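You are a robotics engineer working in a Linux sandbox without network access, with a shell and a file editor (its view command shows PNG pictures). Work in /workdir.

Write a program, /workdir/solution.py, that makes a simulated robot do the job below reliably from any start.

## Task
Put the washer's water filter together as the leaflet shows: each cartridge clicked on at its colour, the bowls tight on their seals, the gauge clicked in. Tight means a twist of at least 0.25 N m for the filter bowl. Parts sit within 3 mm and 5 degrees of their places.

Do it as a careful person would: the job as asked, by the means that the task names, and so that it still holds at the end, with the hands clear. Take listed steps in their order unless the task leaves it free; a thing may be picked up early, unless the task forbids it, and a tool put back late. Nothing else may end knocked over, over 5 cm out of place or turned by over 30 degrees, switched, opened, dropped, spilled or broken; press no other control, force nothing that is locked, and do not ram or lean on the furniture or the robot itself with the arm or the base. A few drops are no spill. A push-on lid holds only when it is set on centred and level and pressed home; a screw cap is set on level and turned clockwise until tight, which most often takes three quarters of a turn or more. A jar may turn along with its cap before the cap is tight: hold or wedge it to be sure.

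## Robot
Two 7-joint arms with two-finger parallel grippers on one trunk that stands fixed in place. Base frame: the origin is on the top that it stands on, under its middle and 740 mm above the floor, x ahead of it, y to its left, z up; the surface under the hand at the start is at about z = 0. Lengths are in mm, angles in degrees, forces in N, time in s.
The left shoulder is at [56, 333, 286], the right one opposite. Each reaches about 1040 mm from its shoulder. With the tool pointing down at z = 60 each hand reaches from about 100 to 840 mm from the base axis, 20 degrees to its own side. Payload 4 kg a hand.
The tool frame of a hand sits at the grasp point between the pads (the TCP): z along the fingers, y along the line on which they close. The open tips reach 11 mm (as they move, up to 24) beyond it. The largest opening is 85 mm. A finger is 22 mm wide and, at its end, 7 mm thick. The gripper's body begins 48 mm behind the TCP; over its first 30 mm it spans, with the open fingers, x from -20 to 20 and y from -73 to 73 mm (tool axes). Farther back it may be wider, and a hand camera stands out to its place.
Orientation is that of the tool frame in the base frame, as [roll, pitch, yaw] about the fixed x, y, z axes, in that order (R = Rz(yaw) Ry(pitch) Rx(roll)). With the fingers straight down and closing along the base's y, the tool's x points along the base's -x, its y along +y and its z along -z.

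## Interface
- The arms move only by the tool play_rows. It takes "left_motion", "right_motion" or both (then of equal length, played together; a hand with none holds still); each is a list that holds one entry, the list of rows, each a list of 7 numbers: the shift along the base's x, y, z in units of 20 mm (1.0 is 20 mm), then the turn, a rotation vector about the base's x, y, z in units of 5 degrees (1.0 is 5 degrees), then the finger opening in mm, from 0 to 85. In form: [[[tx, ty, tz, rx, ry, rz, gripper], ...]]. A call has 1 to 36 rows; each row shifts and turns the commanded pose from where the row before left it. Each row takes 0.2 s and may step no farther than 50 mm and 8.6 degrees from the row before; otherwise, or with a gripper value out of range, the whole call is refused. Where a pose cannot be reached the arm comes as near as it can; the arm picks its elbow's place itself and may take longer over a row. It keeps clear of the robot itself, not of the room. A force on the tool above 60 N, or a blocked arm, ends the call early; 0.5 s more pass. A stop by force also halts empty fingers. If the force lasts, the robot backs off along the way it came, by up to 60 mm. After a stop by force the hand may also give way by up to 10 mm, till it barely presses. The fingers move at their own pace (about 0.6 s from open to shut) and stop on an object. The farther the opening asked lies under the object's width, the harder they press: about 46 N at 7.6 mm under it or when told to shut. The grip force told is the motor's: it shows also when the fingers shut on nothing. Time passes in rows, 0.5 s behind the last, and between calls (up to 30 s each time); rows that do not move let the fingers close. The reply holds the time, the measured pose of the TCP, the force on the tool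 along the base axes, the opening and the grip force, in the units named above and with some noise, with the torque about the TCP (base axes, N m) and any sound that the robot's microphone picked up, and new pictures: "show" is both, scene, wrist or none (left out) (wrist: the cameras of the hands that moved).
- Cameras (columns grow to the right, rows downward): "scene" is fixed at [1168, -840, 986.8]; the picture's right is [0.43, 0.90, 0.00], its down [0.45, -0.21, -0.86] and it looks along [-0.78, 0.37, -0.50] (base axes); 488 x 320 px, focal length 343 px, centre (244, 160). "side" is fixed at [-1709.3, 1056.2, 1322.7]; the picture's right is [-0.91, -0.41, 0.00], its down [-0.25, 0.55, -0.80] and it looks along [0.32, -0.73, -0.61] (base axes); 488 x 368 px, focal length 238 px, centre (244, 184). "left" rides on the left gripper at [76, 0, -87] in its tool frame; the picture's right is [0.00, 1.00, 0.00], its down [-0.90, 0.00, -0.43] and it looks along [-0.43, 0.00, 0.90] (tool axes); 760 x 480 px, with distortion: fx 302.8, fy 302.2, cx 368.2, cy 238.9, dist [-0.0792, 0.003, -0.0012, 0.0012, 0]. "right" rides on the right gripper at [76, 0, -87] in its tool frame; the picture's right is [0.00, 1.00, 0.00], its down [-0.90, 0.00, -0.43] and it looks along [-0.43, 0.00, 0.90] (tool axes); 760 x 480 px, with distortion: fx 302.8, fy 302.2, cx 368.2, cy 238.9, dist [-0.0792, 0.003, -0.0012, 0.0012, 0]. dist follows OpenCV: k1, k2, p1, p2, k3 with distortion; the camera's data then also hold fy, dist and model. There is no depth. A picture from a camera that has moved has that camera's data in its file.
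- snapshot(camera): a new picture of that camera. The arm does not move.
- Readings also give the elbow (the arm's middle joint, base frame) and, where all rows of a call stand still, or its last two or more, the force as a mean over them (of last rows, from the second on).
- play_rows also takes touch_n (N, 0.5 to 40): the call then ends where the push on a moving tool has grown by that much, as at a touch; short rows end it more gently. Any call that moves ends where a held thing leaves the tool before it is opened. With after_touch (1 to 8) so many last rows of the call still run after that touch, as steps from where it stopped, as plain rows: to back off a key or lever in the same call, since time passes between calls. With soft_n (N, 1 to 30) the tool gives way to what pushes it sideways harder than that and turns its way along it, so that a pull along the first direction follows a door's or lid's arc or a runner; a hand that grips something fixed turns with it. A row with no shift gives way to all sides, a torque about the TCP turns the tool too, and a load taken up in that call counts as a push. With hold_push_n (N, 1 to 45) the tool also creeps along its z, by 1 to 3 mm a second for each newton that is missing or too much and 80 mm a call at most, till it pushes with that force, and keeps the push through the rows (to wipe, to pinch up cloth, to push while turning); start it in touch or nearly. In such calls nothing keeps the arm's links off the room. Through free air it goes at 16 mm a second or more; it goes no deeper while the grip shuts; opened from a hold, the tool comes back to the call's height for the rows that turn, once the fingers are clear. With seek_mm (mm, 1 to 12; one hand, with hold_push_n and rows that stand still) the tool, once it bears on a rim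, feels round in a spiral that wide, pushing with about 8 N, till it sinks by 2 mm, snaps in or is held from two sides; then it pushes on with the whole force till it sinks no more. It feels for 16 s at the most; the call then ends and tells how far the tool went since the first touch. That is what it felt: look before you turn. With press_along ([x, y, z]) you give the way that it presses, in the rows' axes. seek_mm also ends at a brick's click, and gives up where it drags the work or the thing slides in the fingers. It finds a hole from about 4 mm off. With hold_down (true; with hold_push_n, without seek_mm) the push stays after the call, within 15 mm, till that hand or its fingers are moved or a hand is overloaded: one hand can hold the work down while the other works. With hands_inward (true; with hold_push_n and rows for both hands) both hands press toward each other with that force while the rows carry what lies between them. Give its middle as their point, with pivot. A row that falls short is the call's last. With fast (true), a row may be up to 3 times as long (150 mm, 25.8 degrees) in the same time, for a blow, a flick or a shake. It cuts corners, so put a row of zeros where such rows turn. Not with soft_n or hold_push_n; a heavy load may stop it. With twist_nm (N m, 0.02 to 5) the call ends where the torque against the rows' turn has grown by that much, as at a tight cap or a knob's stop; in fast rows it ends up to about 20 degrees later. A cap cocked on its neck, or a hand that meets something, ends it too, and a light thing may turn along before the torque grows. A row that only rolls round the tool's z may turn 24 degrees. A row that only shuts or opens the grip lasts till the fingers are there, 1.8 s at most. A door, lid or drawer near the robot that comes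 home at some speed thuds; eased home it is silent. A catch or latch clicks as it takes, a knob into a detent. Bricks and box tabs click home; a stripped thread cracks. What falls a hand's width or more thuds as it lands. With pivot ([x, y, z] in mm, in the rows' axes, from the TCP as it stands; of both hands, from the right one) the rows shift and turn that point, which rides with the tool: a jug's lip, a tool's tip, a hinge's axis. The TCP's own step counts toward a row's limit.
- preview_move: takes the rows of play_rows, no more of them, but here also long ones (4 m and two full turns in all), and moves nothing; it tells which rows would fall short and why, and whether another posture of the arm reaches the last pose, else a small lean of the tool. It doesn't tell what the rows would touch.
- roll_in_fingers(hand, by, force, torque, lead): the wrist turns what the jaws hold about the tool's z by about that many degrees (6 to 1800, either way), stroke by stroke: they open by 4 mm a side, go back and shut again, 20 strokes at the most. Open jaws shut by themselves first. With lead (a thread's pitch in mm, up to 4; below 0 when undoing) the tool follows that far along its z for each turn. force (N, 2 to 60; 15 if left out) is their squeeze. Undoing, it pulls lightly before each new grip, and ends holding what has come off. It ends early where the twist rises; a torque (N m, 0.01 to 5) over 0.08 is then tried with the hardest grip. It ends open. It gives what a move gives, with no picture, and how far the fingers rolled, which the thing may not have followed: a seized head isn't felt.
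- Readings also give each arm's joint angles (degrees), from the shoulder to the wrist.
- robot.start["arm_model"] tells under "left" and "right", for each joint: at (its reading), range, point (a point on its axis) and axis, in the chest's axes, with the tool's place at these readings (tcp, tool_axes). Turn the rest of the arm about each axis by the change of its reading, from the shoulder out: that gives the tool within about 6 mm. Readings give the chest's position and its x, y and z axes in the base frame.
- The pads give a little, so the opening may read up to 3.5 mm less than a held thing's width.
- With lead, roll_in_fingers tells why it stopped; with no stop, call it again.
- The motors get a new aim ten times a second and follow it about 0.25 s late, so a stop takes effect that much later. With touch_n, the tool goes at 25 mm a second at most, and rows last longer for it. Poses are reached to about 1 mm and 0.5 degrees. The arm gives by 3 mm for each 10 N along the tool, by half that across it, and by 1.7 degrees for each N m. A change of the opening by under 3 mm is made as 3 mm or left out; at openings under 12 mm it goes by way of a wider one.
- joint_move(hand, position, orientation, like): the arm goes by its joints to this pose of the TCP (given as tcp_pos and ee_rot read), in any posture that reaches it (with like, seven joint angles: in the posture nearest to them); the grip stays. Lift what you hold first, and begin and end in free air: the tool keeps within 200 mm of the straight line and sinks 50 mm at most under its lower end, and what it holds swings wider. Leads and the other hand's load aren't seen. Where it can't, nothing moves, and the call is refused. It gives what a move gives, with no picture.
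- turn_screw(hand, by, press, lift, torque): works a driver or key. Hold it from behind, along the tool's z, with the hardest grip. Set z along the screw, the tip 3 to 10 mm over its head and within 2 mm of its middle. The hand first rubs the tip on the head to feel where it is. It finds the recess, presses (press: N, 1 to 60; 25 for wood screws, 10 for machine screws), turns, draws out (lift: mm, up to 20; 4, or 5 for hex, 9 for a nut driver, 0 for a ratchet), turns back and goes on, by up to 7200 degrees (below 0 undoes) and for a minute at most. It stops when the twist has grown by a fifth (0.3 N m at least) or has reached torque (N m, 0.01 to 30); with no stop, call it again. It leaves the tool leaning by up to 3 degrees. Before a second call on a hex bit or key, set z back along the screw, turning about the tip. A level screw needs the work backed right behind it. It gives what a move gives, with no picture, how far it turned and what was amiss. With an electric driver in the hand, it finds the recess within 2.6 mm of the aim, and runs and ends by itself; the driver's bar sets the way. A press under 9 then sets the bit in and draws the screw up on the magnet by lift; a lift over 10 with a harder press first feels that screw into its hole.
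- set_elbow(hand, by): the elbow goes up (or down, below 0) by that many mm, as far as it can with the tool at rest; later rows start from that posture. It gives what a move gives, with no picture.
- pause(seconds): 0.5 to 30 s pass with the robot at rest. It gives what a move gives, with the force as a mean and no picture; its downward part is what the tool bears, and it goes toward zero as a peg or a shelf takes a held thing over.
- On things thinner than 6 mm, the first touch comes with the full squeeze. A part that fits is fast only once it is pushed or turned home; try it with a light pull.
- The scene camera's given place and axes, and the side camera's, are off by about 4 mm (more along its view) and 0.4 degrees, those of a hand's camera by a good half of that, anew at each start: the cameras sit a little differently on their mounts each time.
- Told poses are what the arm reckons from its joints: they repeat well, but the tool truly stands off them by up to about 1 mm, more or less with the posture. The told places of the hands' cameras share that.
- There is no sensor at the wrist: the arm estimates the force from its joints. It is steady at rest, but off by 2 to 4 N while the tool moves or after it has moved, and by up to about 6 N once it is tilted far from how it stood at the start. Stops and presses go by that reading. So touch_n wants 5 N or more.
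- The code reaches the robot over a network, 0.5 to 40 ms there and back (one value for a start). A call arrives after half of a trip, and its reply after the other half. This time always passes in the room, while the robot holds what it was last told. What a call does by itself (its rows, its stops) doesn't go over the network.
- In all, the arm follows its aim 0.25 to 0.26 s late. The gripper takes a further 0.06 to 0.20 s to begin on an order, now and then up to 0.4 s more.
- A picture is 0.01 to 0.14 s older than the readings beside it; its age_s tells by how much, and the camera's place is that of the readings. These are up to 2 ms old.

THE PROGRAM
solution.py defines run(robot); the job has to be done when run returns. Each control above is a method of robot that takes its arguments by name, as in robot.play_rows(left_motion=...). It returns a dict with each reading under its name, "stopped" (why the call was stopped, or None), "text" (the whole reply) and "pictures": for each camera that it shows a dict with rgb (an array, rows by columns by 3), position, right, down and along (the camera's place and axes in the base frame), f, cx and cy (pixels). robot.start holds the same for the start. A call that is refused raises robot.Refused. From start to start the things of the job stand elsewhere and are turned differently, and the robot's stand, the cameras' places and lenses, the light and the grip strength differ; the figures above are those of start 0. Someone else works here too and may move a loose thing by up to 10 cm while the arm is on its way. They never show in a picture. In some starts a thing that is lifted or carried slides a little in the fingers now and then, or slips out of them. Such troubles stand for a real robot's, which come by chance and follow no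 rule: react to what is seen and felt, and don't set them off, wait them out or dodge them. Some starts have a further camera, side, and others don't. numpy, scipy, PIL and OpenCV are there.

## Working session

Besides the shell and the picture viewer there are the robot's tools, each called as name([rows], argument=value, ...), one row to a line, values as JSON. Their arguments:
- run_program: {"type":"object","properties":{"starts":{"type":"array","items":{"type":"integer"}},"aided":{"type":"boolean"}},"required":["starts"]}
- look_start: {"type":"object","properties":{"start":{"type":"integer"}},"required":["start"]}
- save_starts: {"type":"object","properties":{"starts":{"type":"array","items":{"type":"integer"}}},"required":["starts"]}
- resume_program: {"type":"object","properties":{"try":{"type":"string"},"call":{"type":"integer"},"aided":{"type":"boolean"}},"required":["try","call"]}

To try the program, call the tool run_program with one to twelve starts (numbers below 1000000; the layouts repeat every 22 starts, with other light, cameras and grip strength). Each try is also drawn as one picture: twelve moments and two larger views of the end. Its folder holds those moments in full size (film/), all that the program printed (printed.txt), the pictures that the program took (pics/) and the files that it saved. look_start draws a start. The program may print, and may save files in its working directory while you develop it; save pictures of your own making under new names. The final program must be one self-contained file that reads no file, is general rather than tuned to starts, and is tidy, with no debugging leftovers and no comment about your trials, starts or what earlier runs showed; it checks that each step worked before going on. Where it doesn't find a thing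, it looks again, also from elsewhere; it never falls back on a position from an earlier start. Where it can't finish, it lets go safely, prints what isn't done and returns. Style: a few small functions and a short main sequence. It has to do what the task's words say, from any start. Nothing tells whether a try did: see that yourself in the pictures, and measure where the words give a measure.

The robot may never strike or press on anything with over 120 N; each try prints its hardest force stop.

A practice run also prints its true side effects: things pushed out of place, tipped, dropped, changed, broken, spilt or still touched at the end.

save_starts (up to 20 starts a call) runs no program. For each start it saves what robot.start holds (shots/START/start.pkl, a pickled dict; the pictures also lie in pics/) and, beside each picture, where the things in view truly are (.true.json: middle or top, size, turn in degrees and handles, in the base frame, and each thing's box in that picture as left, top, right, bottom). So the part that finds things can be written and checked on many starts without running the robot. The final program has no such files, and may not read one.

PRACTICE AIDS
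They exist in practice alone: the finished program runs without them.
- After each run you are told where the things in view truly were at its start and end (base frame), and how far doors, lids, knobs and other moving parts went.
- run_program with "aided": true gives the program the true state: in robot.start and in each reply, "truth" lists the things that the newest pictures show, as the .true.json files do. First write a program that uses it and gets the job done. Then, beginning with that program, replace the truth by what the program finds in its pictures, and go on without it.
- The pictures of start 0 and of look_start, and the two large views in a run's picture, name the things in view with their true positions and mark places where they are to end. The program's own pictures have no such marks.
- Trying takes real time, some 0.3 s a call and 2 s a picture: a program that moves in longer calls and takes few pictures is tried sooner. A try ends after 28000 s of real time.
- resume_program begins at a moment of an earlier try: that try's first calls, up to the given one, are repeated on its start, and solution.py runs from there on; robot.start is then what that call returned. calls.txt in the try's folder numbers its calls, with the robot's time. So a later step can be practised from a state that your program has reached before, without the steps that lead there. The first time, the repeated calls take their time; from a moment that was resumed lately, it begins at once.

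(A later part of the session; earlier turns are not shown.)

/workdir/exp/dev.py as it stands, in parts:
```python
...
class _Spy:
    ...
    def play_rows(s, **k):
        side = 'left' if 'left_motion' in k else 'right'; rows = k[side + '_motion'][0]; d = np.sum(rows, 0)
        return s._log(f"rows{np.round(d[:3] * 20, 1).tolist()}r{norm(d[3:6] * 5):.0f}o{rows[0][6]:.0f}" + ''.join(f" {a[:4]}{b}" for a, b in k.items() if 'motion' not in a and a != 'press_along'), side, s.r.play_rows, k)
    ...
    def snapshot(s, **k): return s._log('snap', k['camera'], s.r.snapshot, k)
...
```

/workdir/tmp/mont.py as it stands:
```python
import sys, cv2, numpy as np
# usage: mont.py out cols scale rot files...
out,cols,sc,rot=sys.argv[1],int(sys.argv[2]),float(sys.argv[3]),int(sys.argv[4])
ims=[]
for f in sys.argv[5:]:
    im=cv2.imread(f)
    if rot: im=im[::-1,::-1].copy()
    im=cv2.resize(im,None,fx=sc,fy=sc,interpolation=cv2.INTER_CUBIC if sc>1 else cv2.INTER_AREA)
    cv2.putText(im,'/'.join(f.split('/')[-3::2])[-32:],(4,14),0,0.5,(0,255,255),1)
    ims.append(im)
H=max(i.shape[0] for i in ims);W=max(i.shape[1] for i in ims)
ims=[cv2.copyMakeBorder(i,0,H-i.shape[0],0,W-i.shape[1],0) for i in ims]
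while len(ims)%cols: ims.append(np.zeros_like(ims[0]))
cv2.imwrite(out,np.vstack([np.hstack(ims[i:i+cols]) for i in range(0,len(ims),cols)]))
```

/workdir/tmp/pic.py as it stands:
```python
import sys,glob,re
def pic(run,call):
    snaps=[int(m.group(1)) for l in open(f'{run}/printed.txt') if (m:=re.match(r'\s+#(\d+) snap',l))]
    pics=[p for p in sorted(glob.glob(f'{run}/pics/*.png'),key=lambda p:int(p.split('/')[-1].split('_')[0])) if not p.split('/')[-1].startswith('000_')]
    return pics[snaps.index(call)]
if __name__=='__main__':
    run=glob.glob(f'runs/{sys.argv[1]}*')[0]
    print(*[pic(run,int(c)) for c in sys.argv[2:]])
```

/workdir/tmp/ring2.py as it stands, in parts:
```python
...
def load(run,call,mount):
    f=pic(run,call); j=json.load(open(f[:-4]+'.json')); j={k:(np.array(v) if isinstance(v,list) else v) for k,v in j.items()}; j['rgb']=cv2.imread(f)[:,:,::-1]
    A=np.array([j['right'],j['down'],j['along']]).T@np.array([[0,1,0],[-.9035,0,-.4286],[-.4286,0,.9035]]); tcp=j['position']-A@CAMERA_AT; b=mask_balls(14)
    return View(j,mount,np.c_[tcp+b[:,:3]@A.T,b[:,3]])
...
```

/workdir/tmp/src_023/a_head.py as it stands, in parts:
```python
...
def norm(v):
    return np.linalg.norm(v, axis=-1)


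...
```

```bash
cd /workdir && grep -A22 "== pick_up t631" runs/024_start47/printed.txt | cut -c1-200; grep -B12 "== pick_up t809" runs/024_start47/printed.txt | cut -c1-200; ls runs/024_start47/film; grep -n "snap" runs/024_start47/printed.txt | awk '{print $2}' | tr '\n' ' ' | cut -c200-700
```

```text
== pick_up t631 bowl right cost4 open68 tilt15 place[ 368.6 -271.2   75.7]
  #287 rows[0.0, 0.0, 0.0]r0o68 r t639 p[276.7, 5.0, 248.1] F[3.0, -0.1, -1.3] Tz-0.2 w68.3/0.2  
  #288 jm r t642 p[368.2, -271.7, 185.8] F[1.7, -0.3, 1.1] Tz-0.24 w68.3/0.0 q[14, 20, 0, 108, 4, 66, 13] dq0 
  #289 snap right
   > pick_up bowl m0.79 at[ 368.8 -271.9   53.7] tilt0.0 err[0.8 0.1 0.7] truetilt0 moved [ 0.2 -0.7 -0. ]
  #290 rows[0.6, -0.2, -50.1]r0o68 touc12 r t644 p[368.6, -271.8, 135.2] F[1.3, 1.7, 1.0] Tz-0.04 w68.3/0.0  
  #291 snap right
   > pick_up bowl m0.79 at[ 368.8 -272.1   53.7] tilt0.0 err[ 0.8 -0.1  0.7] truetilt0 moved [ 0.1 -0.2 -0. ]
  #292 rows[0.2, -0.3, -9.5]r0o68 touc12 r t645 p[369.0, -271.5, 126.3] F[1.4, -0.9, 1.0] Tz-0.1 w68.3/0.0  
  #293 rows[-0.2, -0.6, -50.6]r0o68 touc7 r t648 p[369.5, -273.2, 75.5] F[2.9, 0.1, -0.4] Tz0.06 w68.3/0.0  
  #294 rows[0.0, 0.0, 0.0]r0o0 r t649 p[369.3, -273.1, 75.3] F[1.1, 0.3, -0.2] Tz0.15 w53.6/47.1  
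  #295 rows[0.0, 0.0, 110.5]r0o0 r t651 p[368.9, -273.0, 186.2] F[0.4, 1.5, -1.5] Tz-0.22 w53.6/47.8  
  #296 snap right
   > held bowl m0.79 at[ 369.  -273.   164.6] tilt0.2 err[-0.  -0.   0.6] truetilt0 in tool [ 5.7 -0.  20.8] [-0.26, 0.0, -0.97]
== set_on t651 bowl
  #297 jm r t654 p[344.2, -56.6, 239.0] F[2.1, -0.7, -2.0] Tz-0.07 w53.6/46.8 q[29, 24, -23, 93, 11, 74, -28] dq1 
  #298 jm r t656 p[193.0, 23.5, 224.9] F[1.8, -0.1, -1.5] Tz-0.3 w53.6/47.4 q[33, 27, -39, 97, 4, 71, -57] dq0 
  #299 snap right
   > held bowl m0.79 at[193.1  23.6 203.3] tilt0.4 err[0.1 0.6 0.3] truetilt1 in tool [ 5.7 -0.  20.8] [-0.26, 0.0, -0.97]
   > measure_head head m0.94 at[269.9 -24.1  30. ] tilt0.0 err[-0.1  0.9 -0. ] truetilt0 moved [-0.2 -0.1 -0. ]
  #300 rows[0.4, -0.2, 0.0]r0o0 r t657 p[193.4, 23.8, 224.7] F[2.3, 0.9, 0.0] Tz-0.22 w53.6/46.9  
  #301 rows[-0.0, -0.5, -87.1]r0o0 touc7 r t661 p[193.7, 23.2, 137.6] F[1.1, 0.8, -2.0] Tz-0.01 w53.6/47.5  
  #302 snap right
  #384 rows[0.0, 0.0, 0.0]r0o66 r t795 p[194.1, 23.3, 126.7] F[2.0, -1.0, -1.5] Tz-0.25 w66.5/0.0  
  #385 rows[0.0, 0.0, 0.0]r0o66 r t796 p[194.0, 23.2, 126.6] F[2.0, -0.9, -1.6] Tz-0.25 w66.5/0.0  
   > twist 0.44 [([270.0, -25.0, 30.0], -13.0), ([193.0, 23.0, 85.0], -125.0)]
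  #386 rows[0.0, 0.0, 119.1]r0o66 r t797 p[193.8, 23.4, 246.0] F[2.3, -0.9, -1.5] Tz-0.24 w66.5/0.3  
== feel_top t797 bowl
  #387 rows[0.0, 0.0, 0.0]r0o0 r t799 p[193.2, 23.1, 245.5] F[1.4, -0.5, -0.9] Tz-0.23 w0.0/38.5  
  #388 jm r t801 p[194.0, 24.0, 264.2] F[3.1, -0.4, -2.2] Tz-0.06 w0.0/38.0 q[18, 44, -93, 99, 44, 86, 78] dq1 
  #389 snap right
   > measure_head head m0.98 at[269.3 -23.9  30. ] tilt0.0 err[-0.7  1.1 -0. ] truetilt0 moved [-0.8  0.1  0. ]
  #390 rows[-1.1, -0.4, -70.1]r0o0 touc12 r t804 p[192.5, 23.4, 193.5] F[2.1, 0.7, 1.2] Tz-0.05 w0.0/38.6  
  #391 rows[0.4, 0.2, -45.4]r0o0 touc7 r t807 p[192.0, 23.6, 154.0] F[1.8, -0.9, 1.9] Tz0.16 w0.0/38.1   the force on the tool changed by as much as was asked; the 
  #392 rows[0.0, 0.0, 110.2]r0o0 r t809 p[192.5, 23.5, 264.2] F[1.5, 0.4, -1.7] Tz-0.11 w0.0/38.4  
== pick_up t809 bowl left cost6 open68 tilt15 place[ 255.4 -343.7   75.1]
00_0s.png
01_48s.png
02_145s.png
03_209s.png
04_367s.png
05_514s.png
06_799s.png
07_1110s.png
08_1374s.png
09_1624s.png
10_2008s.png
11_2331s.png
185 #188 #190 #195 #198 #201 #205 #210 #219 #221 #226 #229 #234 #239 #244 #255 #257 #262 #266 #270 #280 #284 #289 #291 #296 #299 #302 #311 #389 #400 #402 #407 #411 #414 #427 #465 #472 #484 #490 #492 #494 #496 #498 #502 #505 #507 #510 #513 #515 #518 #525 #528 #533 #536 #538 #541 #543 #546 #548 #551 #553 #556 #565 #568 #575 #577 #587 #590 #594 #596 #598 #600 #602 #605 #611 #613 #617 #619 #622 #625 #630 #633 #635 #637 #639 #648 #652 #657 #660 #663 #665 #668 #672 #674 #676 #679 #681 #684 #691 #695 #6
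```

```bash
cd /workdir && python3 tmp/mont.py tmp/m.png 2 1 1 $(python3 tmp/pic.py 024_start47 289 296 400 402 407 472)
```

```text
(no output)
```

View /workdir/tmp/m.png

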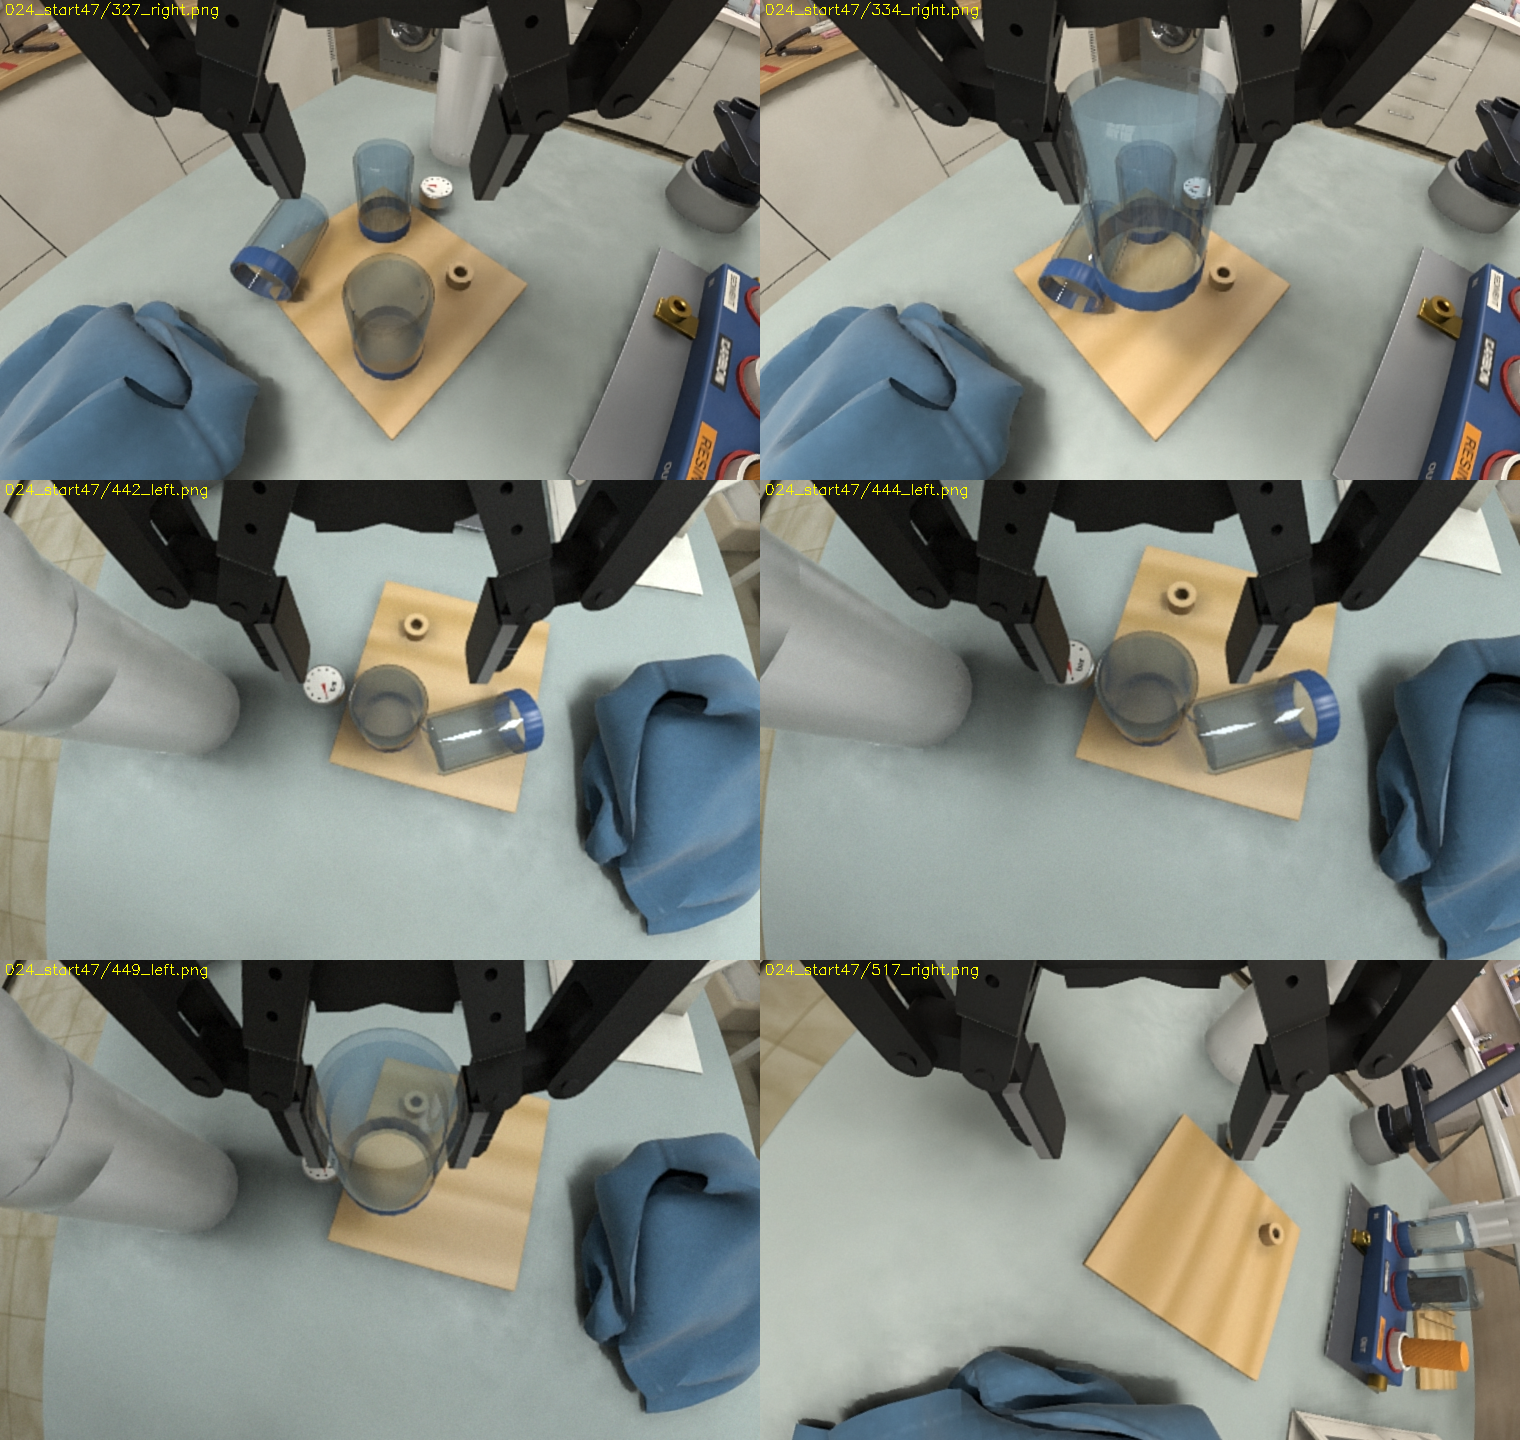

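```bash
cd /workdir && cat > tmp/moves.py <<'E'
import sys,glob,pickle,re,numpy as np
for pat in sys.argv[1:]:
  for run in sorted(glob.glob(f'runs/{pat}*')):
    picks=[]; n=0
    for l in open(run+'/printed.txt'):
        if m:=re.match(r'\s+#(\d+)',l): n=int(m[1])
        if m:=re.match(r'== pick_up t(\d+) (\w+).*place\[(.*)\]',l): picks.append((n,m[2],np.array(m[3].split(),float)))
    seen={}; print('##',run[5:])
    for f in sorted(glob.glob(run+'/rec_*.pkl')):
        r=pickle.load(open(f,'rb'))
        for t in r['truth']:
            if not any(k in t['name'] for k in('filter bowl','cartridge','gauge','board')): continue
            c=np.array(t['centre'])
            if c[2]>60 or c[2]<0 : continue
            old=seen.setdefault(t['name'],[])
            d=[np.linalg.norm(c-o[0]) for o in old]
            if not old or (t['name']=='filter bowl' and len(old)<3 and min(d)>58): old.append([c,r['n'],t.get('tilt'),t['yaw']]); continue
            o=old[int(np.argmin(d))]
            if min(d)>(3 if 'board' not in t['name'] else 1.9) and not(t['name'].endswith('gauge') and c[2]>50):
                print(' ',t['name'],o[0],o[2],o[3],'->',c,t.get('tilt'),t['yaw'],'calls',o[1],r['n'],[(p[0],p[1],int(np.linalg.norm(p[2][:2]-o[0][:2]))) for p in picks if o[1]-12<p[0]<r['n']][-3:])
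            o[:]=c,r['n'],t.get('tilt'),t['yaw']
E
timeout 500 python3 tmp/moves.py 023 024 | cut -c1-220 | head -70
```

```text
## 023_start2
  filter bowl [ 380. -329.   35.] 90 99.0 -> [ 380. -322.   34.] 89 96.0 calls 229 259 [(247, 'bowl', 115)]
  filter bowl [ 209. -394.   35.] 90 98.0 -> [ 200. -386.   36.] 105 137.0 calls 229 259 [(247, 'bowl', 116)]
## 023_start30
## 023_start5
  filter bowl [ 341. -377.   35.] 90 16.0 -> [ 335. -379.   35.] 89 -162.0 calls 202 233 [(217, 'bowl', 115)]
## 023_start7
  pressure gauge [ 202. -345.   25.] 0 25.0 -> [ 268. -369.   27.] 90 71.0 calls 439 575 [(513, 'gauge', 4)]
## 024_start23
  bowl board [ 298. -458.   11.] 0 -91.0 -> [ 301. -456.   11.] 0 -90.0 calls 337 407 [(393, 'bowl', 117)]
## 024_start28
## 024_start31
  sediment cartridge [395. 113.  21.] 97 58.0 -> [ 436. -113.   16.] 90 -90.0 calls 148 225 [(165, 'sediment', 10)]
  carbon cartridge [394. 236.  16.] 90 91.0 -> [406. 264.  16.] 90 -162.0 calls 225 274 [(225, 'carbon', 29)]
  filter bowl [ 307. -357.   35.] 90 10.0 -> [ 313. -352.   35.] 89 38.0 calls 334 364 [(353, 'bowl', 153)]
  filter bowl [ 372. -515.   35.] 90 36.0 -> [ 378. -511.   35.] 89 34.0 calls 334 364 [(353, 'bowl', 135)]
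## 024_start32
  carbon cartridge [357. 313.  47.] 0 -103.0 -> [214. 105.  16.] 90 -70.0 calls 104 173 [(110, 'carbon', 0)]
  carbon cartridge [214. 105.  16.] 90 -70.0 -> [ 171. -189.   16.] 90 1.0 calls 173 230 [(173, 'carbon', 27)]
  resin cartridge [394. 136.  16.] 90 55.0 -> [391. 126.  39.] 0 -141.0 calls 230 286 [(230, 'resin', 24)]
  filter bowl [ 321. -353.   35.] 90 -172.0 -> [ 345. -360.   35.] 90 9.0 calls 443 578 [(511, 'bowl', 22)]
## 024_start47
  seal board [307. 264.   9.] 0 -86.0 -> [304. 263.   9.] 0 -86.0 calls 201 226 [(215, 'resin', 118)]
  filter bowl [ 343. -397.   35.] 90 -176.0 -> [ 332. -357.   35.] 90 106.0 calls 270 296 [(286, 'bowl', 128)]
```

```bash
cd /workdir && cat > solution.py <<'E'
import numpy as np
def run(robot):
    def show(tag):
        r = robot.snapshot(camera="right")
        print(tag, [(t['centre'], t.get('tilt')) for t in r['truth'] if t['name'] in ('filter bowl', 'bowl board')])
    def rows(d, n, o, **k):
        r = robot.play_rows(right_motion=[[[d[0]/20/n, d[1]/20/n, d[2]/20/n, 0, 0, 0, o]] * n], **k)
        print('  ', r['time_s'], r['right_tcp_pos'], r['right_contact_force'], r['right_width'], r['stopped'])
    show('start')
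    rows([-0.2, -0.6, -50.6], 11, 68, touch_n=7); show('down')
    rows([0, 0, 0], 15, 68); show('waited')
    rows([0, 0, 0], 2, 0); show('shut')
    rows([0, 0, 0], 15, 0); show('waited')
    rows([0, 0, 110], 5, 0); show('lifted')
    rows([0, 0, 0], 15, 0); show('waited')
E
sed -n 290,297p runs/024_start47/calls.txt
```

```text
290 644.3 s play_rows
291 644.3 s snapshot
292 645.3 s play_rows
293 648.0 s play_rows
294 649.3 s play_rows
295 650.8 s play_rows
296 650.8 s snapshot
297 653.9 s joint_move
```

resume_program(try="024_start47", call=292, aided=true)

```text
start 47: the program ran to its end; ended at 662 s after 13 calls; force stops 0; side effects: wf bowl0 is still touched; picture: runs/025_start47/film.png
truly, at the start (base frame, mm): filter head middle [269.0, -25.0, 30.0], turned -13.0 degrees; seal ring middle [257.0, 332.0, 19.0], turned -86.0 degrees; seal ring middle [262.0, 260.0, 19.0], turned -86.0 degrees; seal ring middle [268.0, 188.0, 19.0], turned -86.0 degrees; sediment cartridge middle [352.0, 267.0, 47.0], turned -86.0 degrees; filter bowl middle [368.0, -272.0, 53.0], turned -105.0 degrees; carbon cartridge middle [375.0, 330.0, 24.0], turned 49.0 degrees; filter bowl middle [343.0, -397.0, 35.0], turned -176.0 degrees; resin cartridge middle [373.0, 136.0, 21.0], turned -158.0 degrees; filter bowl middle [255.0, -344.0, 53.0], turned -105.0 degrees; pressure gauge middle [196.0, -313.0, 17.0], turned 78.0 degrees; filter leaflet middle [554.0, 33.0, 133.0], turned -93.0 degrees; seal board middle [307.0, 264.0, 9.0], turned -86.0 degrees; bowl board middle [311.0, -308.0, 11.0], turned -105.0 degrees; blue shorts middle [539.0, -399.0, 33.0], its own corners (two of the hem, then the upper outer ends) [[493.0, -389.0, 1.0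], [502.0, -519.0, 1.0], [607.0, -517.0, 6.0], [632.0, -369.0, 2.0]], the middle of its top edge [559.0, -475.0, 1.0], 18% lying open
truly, at the end (base frame, mm): filter head middle [270.0, -25.0, 30.0], turned -13.0 degrees; seal ring middle [359.0, -15.0, 38.0], turned -60.0 degrees; seal ring middle [277.0, 3.0, 38.0], turned -47.0 degrees; seal ring middle [193.0, 22.0, 38.0], turned 78.0 degrees; sediment cartridge middle [193.0, 23.0, 75.0], turned -56.0 degrees; filter bowl middle [369.0, -273.0, 163.0], turned -105.0 degrees; carbon cartridge middle [276.0, 4.0, 75.0], turned 73.0 degrees; filter bowl middle [332.0, -357.0, 35.0], turned 106.0 degrees; resin cartridge middle [359.0, -14.0, 75.0], turned 80.0 degrees; filter bowl middle [255.0, -344.0, 53.0], turned -105.0 degrees; pressure gauge middle [196.0, -313.0, 17.0], turned 78.0 degrees; bowl board middle [311.0, -308.0, 11.0], turned -105.0 degrees; blue shorts middle [539.0, -399.0, 33.0], its own corners (two of the hem, then the upper outer ends) [[493.0, -389.0, 1.0], [502.0, -519.0, 1.0], [607.0, -517.0, 6.0], [632.0, -369.0, 2.0]], the middle of its top edge [559.0, -475.0, 1.0], 18% lying open; filter leaflet middle [554.0, 33.0, 133.0], turned -93.0 degrees; iron middle [140.0, 770.0, 215.0], turned 70.0 degrees; seal board middle [304.0, 263.0, 9.0], turned -86.0 degrees
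start [([368.0, -272.0, 53.0], 0), ([343.0, -397.0, 35.0], 90), ([255.0, -344.0, 53.0], 0), ([311.0, -308.0, 11.0], 0)]
   648.0 [369.1, -273.2, 75.0] [2.5, 0.3, -0.8] 68.3 None
down [([368.0, -272.0, 53.0], 0), ([343.0, -397.0, 35.0], 90), ([255.0, -344.0, 53.0], 0), ([311.0, -308.0, 11.0], 0)]
   651.6 [369.3, -273.1, 75.4] [2.5, 0.4, -0.8] 68.3 None
waited [([368.0, -272.0, 53.0], 0), ([343.0, -397.0, 35.0], 90), ([255.0, -344.0, 53.0], 0), ([311.0, -308.0, 11.0], 0)]
   653.4 [369.2, -272.9, 75.5] [2.4, 1.6, 0.6] 53.6 None
shut [([369.0, -273.0, 53.0], 0), ([338.0, -379.0, 35.0], 90), ([255.0, -344.0, 53.0], 0), ([311.0, -308.0, 11.0], 0)]
   657.0 [369.2, -272.9, 75.5] [2.5, 1.5, 0.5] 53.6 None
waited [([369.0, -273.0, 53.0], 0), ([332.0, -357.0, 35.0], 90), ([255.0, -344.0, 53.0], 0), ([311.0, -308.0, 11.0], 0)]
   658.5 [369.6, -272.7, 186.4] [0.9, 1.0, 0.1] 53.6 None
lifted [([369.0, -273.0, 164.0], 0), ([332.0, -357.0, 35.0], 90), ([255.0, -344.0, 53.0], 0), ([311.0, -308.0, 11.0], 0)]
   662.1 [369.5, -272.7, 185.9] [0.8, 0.8, 0.4] 53.6 None
waited [([369.0, -273.0, 163.0], 0), ([332.0, -357.0, 35.0], 90), ([255.0, -344.0, 53.0], 0), ([311.0, -308.0, 11.0], 0)]
```

```bash
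cd /workdir && cat > solution.py <<'E'
import numpy as np
def run(robot):
    def show(tag):
        r = robot.snapshot(camera="right")
        print(tag, [t['centre'] for t in r['truth'] if t['name'] in ('filter bowl',)][:2])
    def rows(d, n, o, **k):
        r = robot.play_rows(right_motion=[[[d[0]/20/n, d[1]/20/n, d[2]/20/n, 0, 0, 0, o]] * n], **k)
        print('  ', o, r['time_s'], r['right_tcp_pos'], r['right_contact_force'], r['right_width'], r['right_gripper_force'], r['stopped'])
    rows([-0.2, -0.6, -50.6], 11, 68, touch_n=7)
    for o in (59, 56, 53, 50, 47, 0):
        rows([0, 0, 0], 5, o); show('shut')
    rows([0, 0, 110], 5, 0); show('lifted')
    rows([0, 0, 0], 15, 0); show('waited')
E
```

```text
(no output)
```

resume_program(try="024_start47", call=292, aided=true)

```text
start 47: the program ran to its end; ended at 663 s after 17 calls; force stops 0; side effects: wf bowl0 is still touched; picture: runs/026_start47/film.png
truly, at the start (base frame, mm): filter head middle [269.0, -25.0, 30.0], turned -13.0 degrees; seal ring middle [257.0, 332.0, 19.0], turned -86.0 degrees; seal ring middle [262.0, 260.0, 19.0], turned -86.0 degrees; seal ring middle [268.0, 188.0, 19.0], turned -86.0 degrees; sediment cartridge middle [352.0, 267.0, 47.0], turned -86.0 degrees; filter bowl middle [368.0, -272.0, 53.0], turned -105.0 degrees; carbon cartridge middle [375.0, 330.0, 24.0], turned 49.0 degrees; filter bowl middle [343.0, -397.0, 35.0], turned -176.0 degrees; resin cartridge middle [373.0, 136.0, 21.0], turned -158.0 degrees; filter bowl middle [255.0, -344.0, 53.0], turned -105.0 degrees; pressure gauge middle [196.0, -313.0, 17.0], turned 78.0 degrees; filter leaflet middle [554.0, 33.0, 133.0], turned -93.0 degrees; seal board middle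 [307.0, 264.0, 9.0], turned -86.0 degrees; bowl board middle [311.0, -308.0, 11.0], turned -105.0 degrees; blue shorts middle [539.0, -399.0, 33.0], its own corners (two of the hem, then the upper outer ends) [[493.0, -389.0, 1.0], [502.0, -519.0, 1.0], [607.0, -517.0, 6.0], [632.0, -369.0, 2.0]], the middle of its top edge [559.0, -475.0, 1.0], 18% lying open
truly, at the end (base frame, mm): filter head middle [270.0, -25.0, 30.0], turned -13.0 degrees; seal ring middle [359.0, -15.0, 38.0], turned -60.0 degrees; seal ring middle [277.0, 3.0, 38.0], turned -47.0 degrees; seal ring middle [193.0, 22.0, 38.0], turned 78.0 degrees; sediment cartridge middle [193.0, 23.0, 75.0], turned -56.0 degrees; filter bowl middle [369.0, -273.0, 164.0], turned -105.0 degrees; carbon cartridge middle [276.0, 4.0, 75.0], turned 73.0 degrees; filter bowl middle [332.0, -358.0, 35.0], turned 106.0 degrees; resin cartridge middle [359.0, -14.0, 75.0], turned 80.0 degrees; filter bowl middle [255.0, -344.0, 53.0], turned -105.0 degrees; pressure gauge middle [196.0, -313.0, 17.0], turned 78.0 degrees; bowl board middle [311.0, -308.0, 11.0], turned -105.0 degrees; blue shorts middle [539.0, -399.0, 33.0], its own corners (two of the hem, then the upper outer ends) [[493.0, -389.0, 1.0], [502.0, -519.0, 1.0], [607.0, -517.0, 6.0], [632.0, -369.0, 2.0]], the middle of its top edge [559.0, -475.0, 1.0], 18% lying open; filter leaflet middle [554.0, 33.0, 133.0], turned -93.0 degrees; iron heat dial middle [145.0, 784.0, 218.0], turned to 0.0 degrees (shut 0.0, open 270.0); iron middle [140.0, 770.0, 215.0], turned 70.0 degrees
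truly, parts that move: iron heat dial turns from 0 (shut) to 270 (open) degrees: 0 at the start, 0 to 0 on the way, 0 at the end
   68 648.0 [369.4, -273.3, 75.5] [2.9, 0.1, -0.4] 68.3 0.0 None
   59 649.7 [369.4, -273.3, 75.4] [2.8, 0.1, -0.4] 59.2 0.1 None
shut [[368.0, -272.0, 53.0], [343.0, -397.0, 35.0]]
   56 651.2 [369.4, -273.2, 75.3] [2.7, 0.2, -0.8] 56.4 0.7 None
shut [[368.0, -272.0, 53.0], [341.0, -390.0, 35.0]]
   53 652.8 [369.4, -273.2, 75.4] [2.5, 0.3, -0.4] 53.6 0.7 None
shut [[369.0, -273.0, 53.0], [332.0, -358.0, 35.0]]
   50 654.7 [369.5, -273.1, 75.4] [2.8, 0.0, -0.3] 53.6 18.3 None
shut [[369.0, -273.0, 53.0], [332.0, -358.0, 35.0]]
   47 656.3 [369.5, -273.1, 75.5] [2.7, 0.1, -0.3] 53.6 27.8 None
shut [[369.0, -273.0, 53.0], [332.0, -358.0, 35.0]]
   0 657.8 [369.5, -273.1, 75.5] [2.7, 0.0, -0.2] 53.6 46.6 None
shut [[369.0, -273.0, 53.0], [332.0, -358.0, 35.0]]
   0 659.4 [369.5, -273.0, 186.1] [1.8, 0.5, -1.1] 52.9 45.1 None
lifted [[370.0, -273.0, 164.0], [332.0, -358.0, 35.0]]
   0 662.9 [369.3, -273.1, 185.7] [2.1, 0.6, -1.4] 52.9 44.8 None
waited [[369.0, -273.0, 164.0], [332.0, -358.0, 35.0]]
```

```bash
cd /workdir; grep -h -B1 -A1 "hold8 " runs/024*/printed.txt | grep -v twis | grep -E "w5[234]" | cut -c1-135 | head -45
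```

```text
  #253 rows[-0.2, 0.1, -15.7]r0o0 touc7 r t527 p[121.7, -116.1, 130.9] F[0.3, -0.8, -0.4] Tz0.02 w54.5/39.4  
  #254 rows[0.0, 0.0, 0.0]r0o0 hold8 r t528 p[122.5, -115.7, 124.0] F[-0.3, 0.0, -0.2] Tz0.12 w54.5/39.5  
  #268 rows[0.0, 0.0, 0.0]r0o50 l t554 p[115.9, -120.6, 134.6] F[1.1, -1.0, -0.6] Tz-0.12 w53.1/19.2  
  #270 rows[0.0, 0.0, 0.0]r5o50 l t566 p[115.7, -120.1, 132.1] F[0.9, 2.7, 6.4] Tz-0.01 w53.1/19.3  
  #277 rows[0.0, 0.0, 0.0]r0o50 l t576 p[115.9, -120.5, 132.7] F[0.5, 0.1, 0.4] Tz0.01 w53.6/19.1  
  #279 rows[0.0, 0.0, 0.0]r5o50 l t585 p[115.8, -120.2, 130.4] F[1.0, 0.8, 7.1] Tz-0.16 w53.6/18.4  
  #287 rows[0.0, 0.0, 0.0]r0o50 l t596 p[116.4, -120.9, 130.8] F[-0.8, -0.1, -0.9] Tz-0.02 w54.1/18.8  
  #289 rows[0.0, 0.0, 0.0]r5o50 l t604 p[116.1, -119.8, 128.8] F[-0.2, 3.2, 7.8] Tz-0.08 w54.1/18.4  
  #295 rows[0.0, 0.0, 0.0]r0o50 l t615 p[116.5, -120.8, 129.1] F[-0.9, 0.6, -0.6] Tz-0.13 w54.5/19.2  
  #297 rows[0.0, 0.0, 0.0]r5o50 l t626 p[115.8, -119.7, 126.5] F[1.2, -0.4, 0.5] Tz0.13 w54.1/16.8  
  #305 rows[0.0, 0.0, 0.0]r0o49 l t637 p[116.8, -121.0, 126.3] F[0.1, 1.9, 0.5] Tz0.24 w53.6/19.3  
  #307 rows[0.0, 0.0, 0.0]r5o49 l t639 p[116.9, -121.3, 125.4] F[-0.8, -0.1, -0.3] Tz0.9 w53.1/20.5  
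  #341 rows[-0.7, 0.3, -14.8]r0o0 touc7 l t691 p[210.1, -97.0, 129.2] F[-1.7, 2.6, -0.8] Tz0.59 w54.5/39.2  
  #342 rows[0.0, 0.0, 0.0]r0o0 hold8 l t692 p[210.3, -96.4, 123.2] F[-0.9, 5.3, 5.5] Tz0.44 w54.5/39.9  
  #353 rows[0.0, 0.0, 0.0]r0o50 l t712 p[199.1, -102.8, 135.2] F[1.7, -0.2, -0.5] Tz0.04 w54.5/19.4  
  #355 rows[0.0, 0.0, 0.0]r5o50 l t721 p[198.7, -102.7, 133.0] F[-1.4, 5.2, 6.4] Tz-0.07 w54.5/19.3  
  #363 rows[0.0, 0.0, 0.0]r0o50 l t732 p[198.8, -103.1, 133.3] F[-0.8, 4.5, -0.6] Tz0.08 w54.1/19.1  
  #365 rows[0.0, 0.0, 0.0]r5o50 l t741 p[198.6, -103.0, 130.7] F[0.2, 4.5, 6.9] Tz0.07 w54.1/19.4  
  #371 rows[0.0, 0.0, 0.0]r0o50 l t751 p[198.6, -102.9, 130.9] F[-0.9, 2.7, -0.9] Tz0.05 w53.1/19.4  
  #373 rows[0.0, 0.0, 0.0]r5o50 l t759 p[198.8, -103.2, 128.4] F[0.0, 2.5, 8.3] Tz0.09 w53.1/19.1  
  #379 rows[0.0, 0.0, 0.0]r0o50 l t769 p[198.8, -103.2, 127.9] F[0.2, 2.0, -0.1] Tz-0.02 w53.6/18.1  
  #381 rows[0.0, 0.0, 0.0]r5o50 l t779 p[198.8, -103.8, 125.9] F[-1.2, -0.3, -2.3] Tz0.7 w53.1/18.3  
  #418 rows[-0.3, -0.4, -13.5]r0o0 touc7 r t848 p[285.1, -89.6, 110.0] F[-0.8, -1.0, 1.5] Tz-0.31 w52.4/39.6  
  #419 rows[0.0, 0.0, 0.0]r0o0 hold8 r t850 p[285.3, -90.0, 106.3] F[-0.6, -1.5, 1.2] Tz-0.35 w52.4/39.6  
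  #420 rows[0.0, 0.0, 0.0]r0o0 hold10 seek5 r t867 p[286.0, -89.9, 105.0] F[1.9, -0.7, 2.2] Tz-0.29 w52.4/39.5   the right tool went si
  #431 rows[0.0, 0.0, 0.0]r0o50 r t886 p[282.3, -83.5, 135.8] F[-0.9, 3.8, 2.0] Tz0.07 w54.5/19.9  
  #433 rows[0.0, 0.0, 0.0]r5o50 r t894 p[282.3, -83.5, 133.0] F[-1.8, 2.2, 7.9] Tz0.06 w54.5/19.3  
  #439 rows[0.0, 0.0, 0.0]r0o50 r t904 p[282.0, -83.4, 133.1] F[0.9, 3.9, 1.0] Tz-0.11 w54.1/19.1  
  #441 rows[0.0, 0.0, 0.0]r5o50 r t915 p[282.2, -83.5, 130.4] F[1.2, 0.9, 7.0] Tz0.03 w54.1/19.3  
  #447 rows[0.0, 0.0, 0.0]r0o50 r t925 p[282.5, -83.1, 130.7] F[1.1, 1.8, -1.4] Tz-0.05 w53.6/18.8  
  #449 rows[0.0, 0.0, 0.0]r5o50 r t935 p[282.3, -83.0, 128.2] F[-1.1, 2.3, 5.3] Tz0.05 w53.6/18.8  
  #455 rows[0.0, 0.0, 0.0]r0o50 r t946 p[282.3, -83.2, 128.7] F[0.0, 3.0, 1.0] Tz-0.02 w53.1/19.7  
  #457 rows[0.0, 0.0, 0.0]r5o50 r t954 p[282.4, -83.5, 125.4] F[0.8, 1.0, 0.9] Tz0.81 w53.6/19.1  
  #302 rows[0.4, -0.2, -13.8]r0o0 touc7 l t680 p[160.3, -162.7, 128.1] F[-1.8, -0.3, 0.5] Tz0.2 w54.4/43.0  
  #303 rows[0.0, 0.0, 0.0]r0o0 hold8 l t681 p[160.1, -162.3, 121.6] F[-4.0, 0.8, 4.7] Tz0.03 w54.4/43.4  
  #314 rows[0.0, 0.0, 0.0]r0o50 l t700 p[154.8, -162.4, 135.8] F[-3.3, 1.4, 2.7] Tz-0.1 w53.6/16.8  
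  #316 rows[0.0, 0.0, 0.0]r5o50 l t713 p[155.3, -162.5, 132.9] F[-0.3, 3.7, 7.4] Tz0.07 w53.6/16.3  
  #324 rows[0.0, 0.0, 0.0]r0o50 l t725 p[154.9, -162.6, 133.4] F[-3.2, -0.7, 1.1] Tz0.07 w53.1/16.5  
  #326 rows[0.0, 0.0, 0.0]r5o50 l t734 p[155.2, -162.5, 130.4] F[-2.4, 2.5, 8.4] Tz0.08 w53.1/22.0  
  #332 rows[0.0, 0.0, 0.0]r0o50 l t744 p[155.5, -162.3, 130.6] F[-2.9, 1.6, -0.2] Tz-0.02 w53.6/17.1  
  #334 rows[0.0, 0.0, 0.0]r5o50 l t754 p[154.9, -161.9, 128.1] F[-3.4, 3.2, 9.4] Tz0.04 w53.6/16.7  
  #340 rows[0.0, 0.0, 0.0]r0o50 l t764 p[155.2, -162.5, 128.5] F[-2.2, -0.5, -0.4] Tz0.06 w54.4/17.0  
  #342 rows[0.0, 0.0, 0.0]r5o50 l t773 p[156.6, -164.1, 124.7] F[-2.7, -1.3, 4.6] Tz0.62 w53.6/17.9  
  #350 rows[0.0, 0.0, 0.0]r0o50 l t785 p[154.7, -162.9, 127.0] F[-2.3, 0.8, 2.0] Tz0.01 w53.1/17.4  
  #352 rows[0.0, 0.0, 0.0]r5o50 l t788 p[153.4, -163.0, 126.3] F[0.0, 0.0, -1.5] Tz0.49 w53.6/21.7  
```

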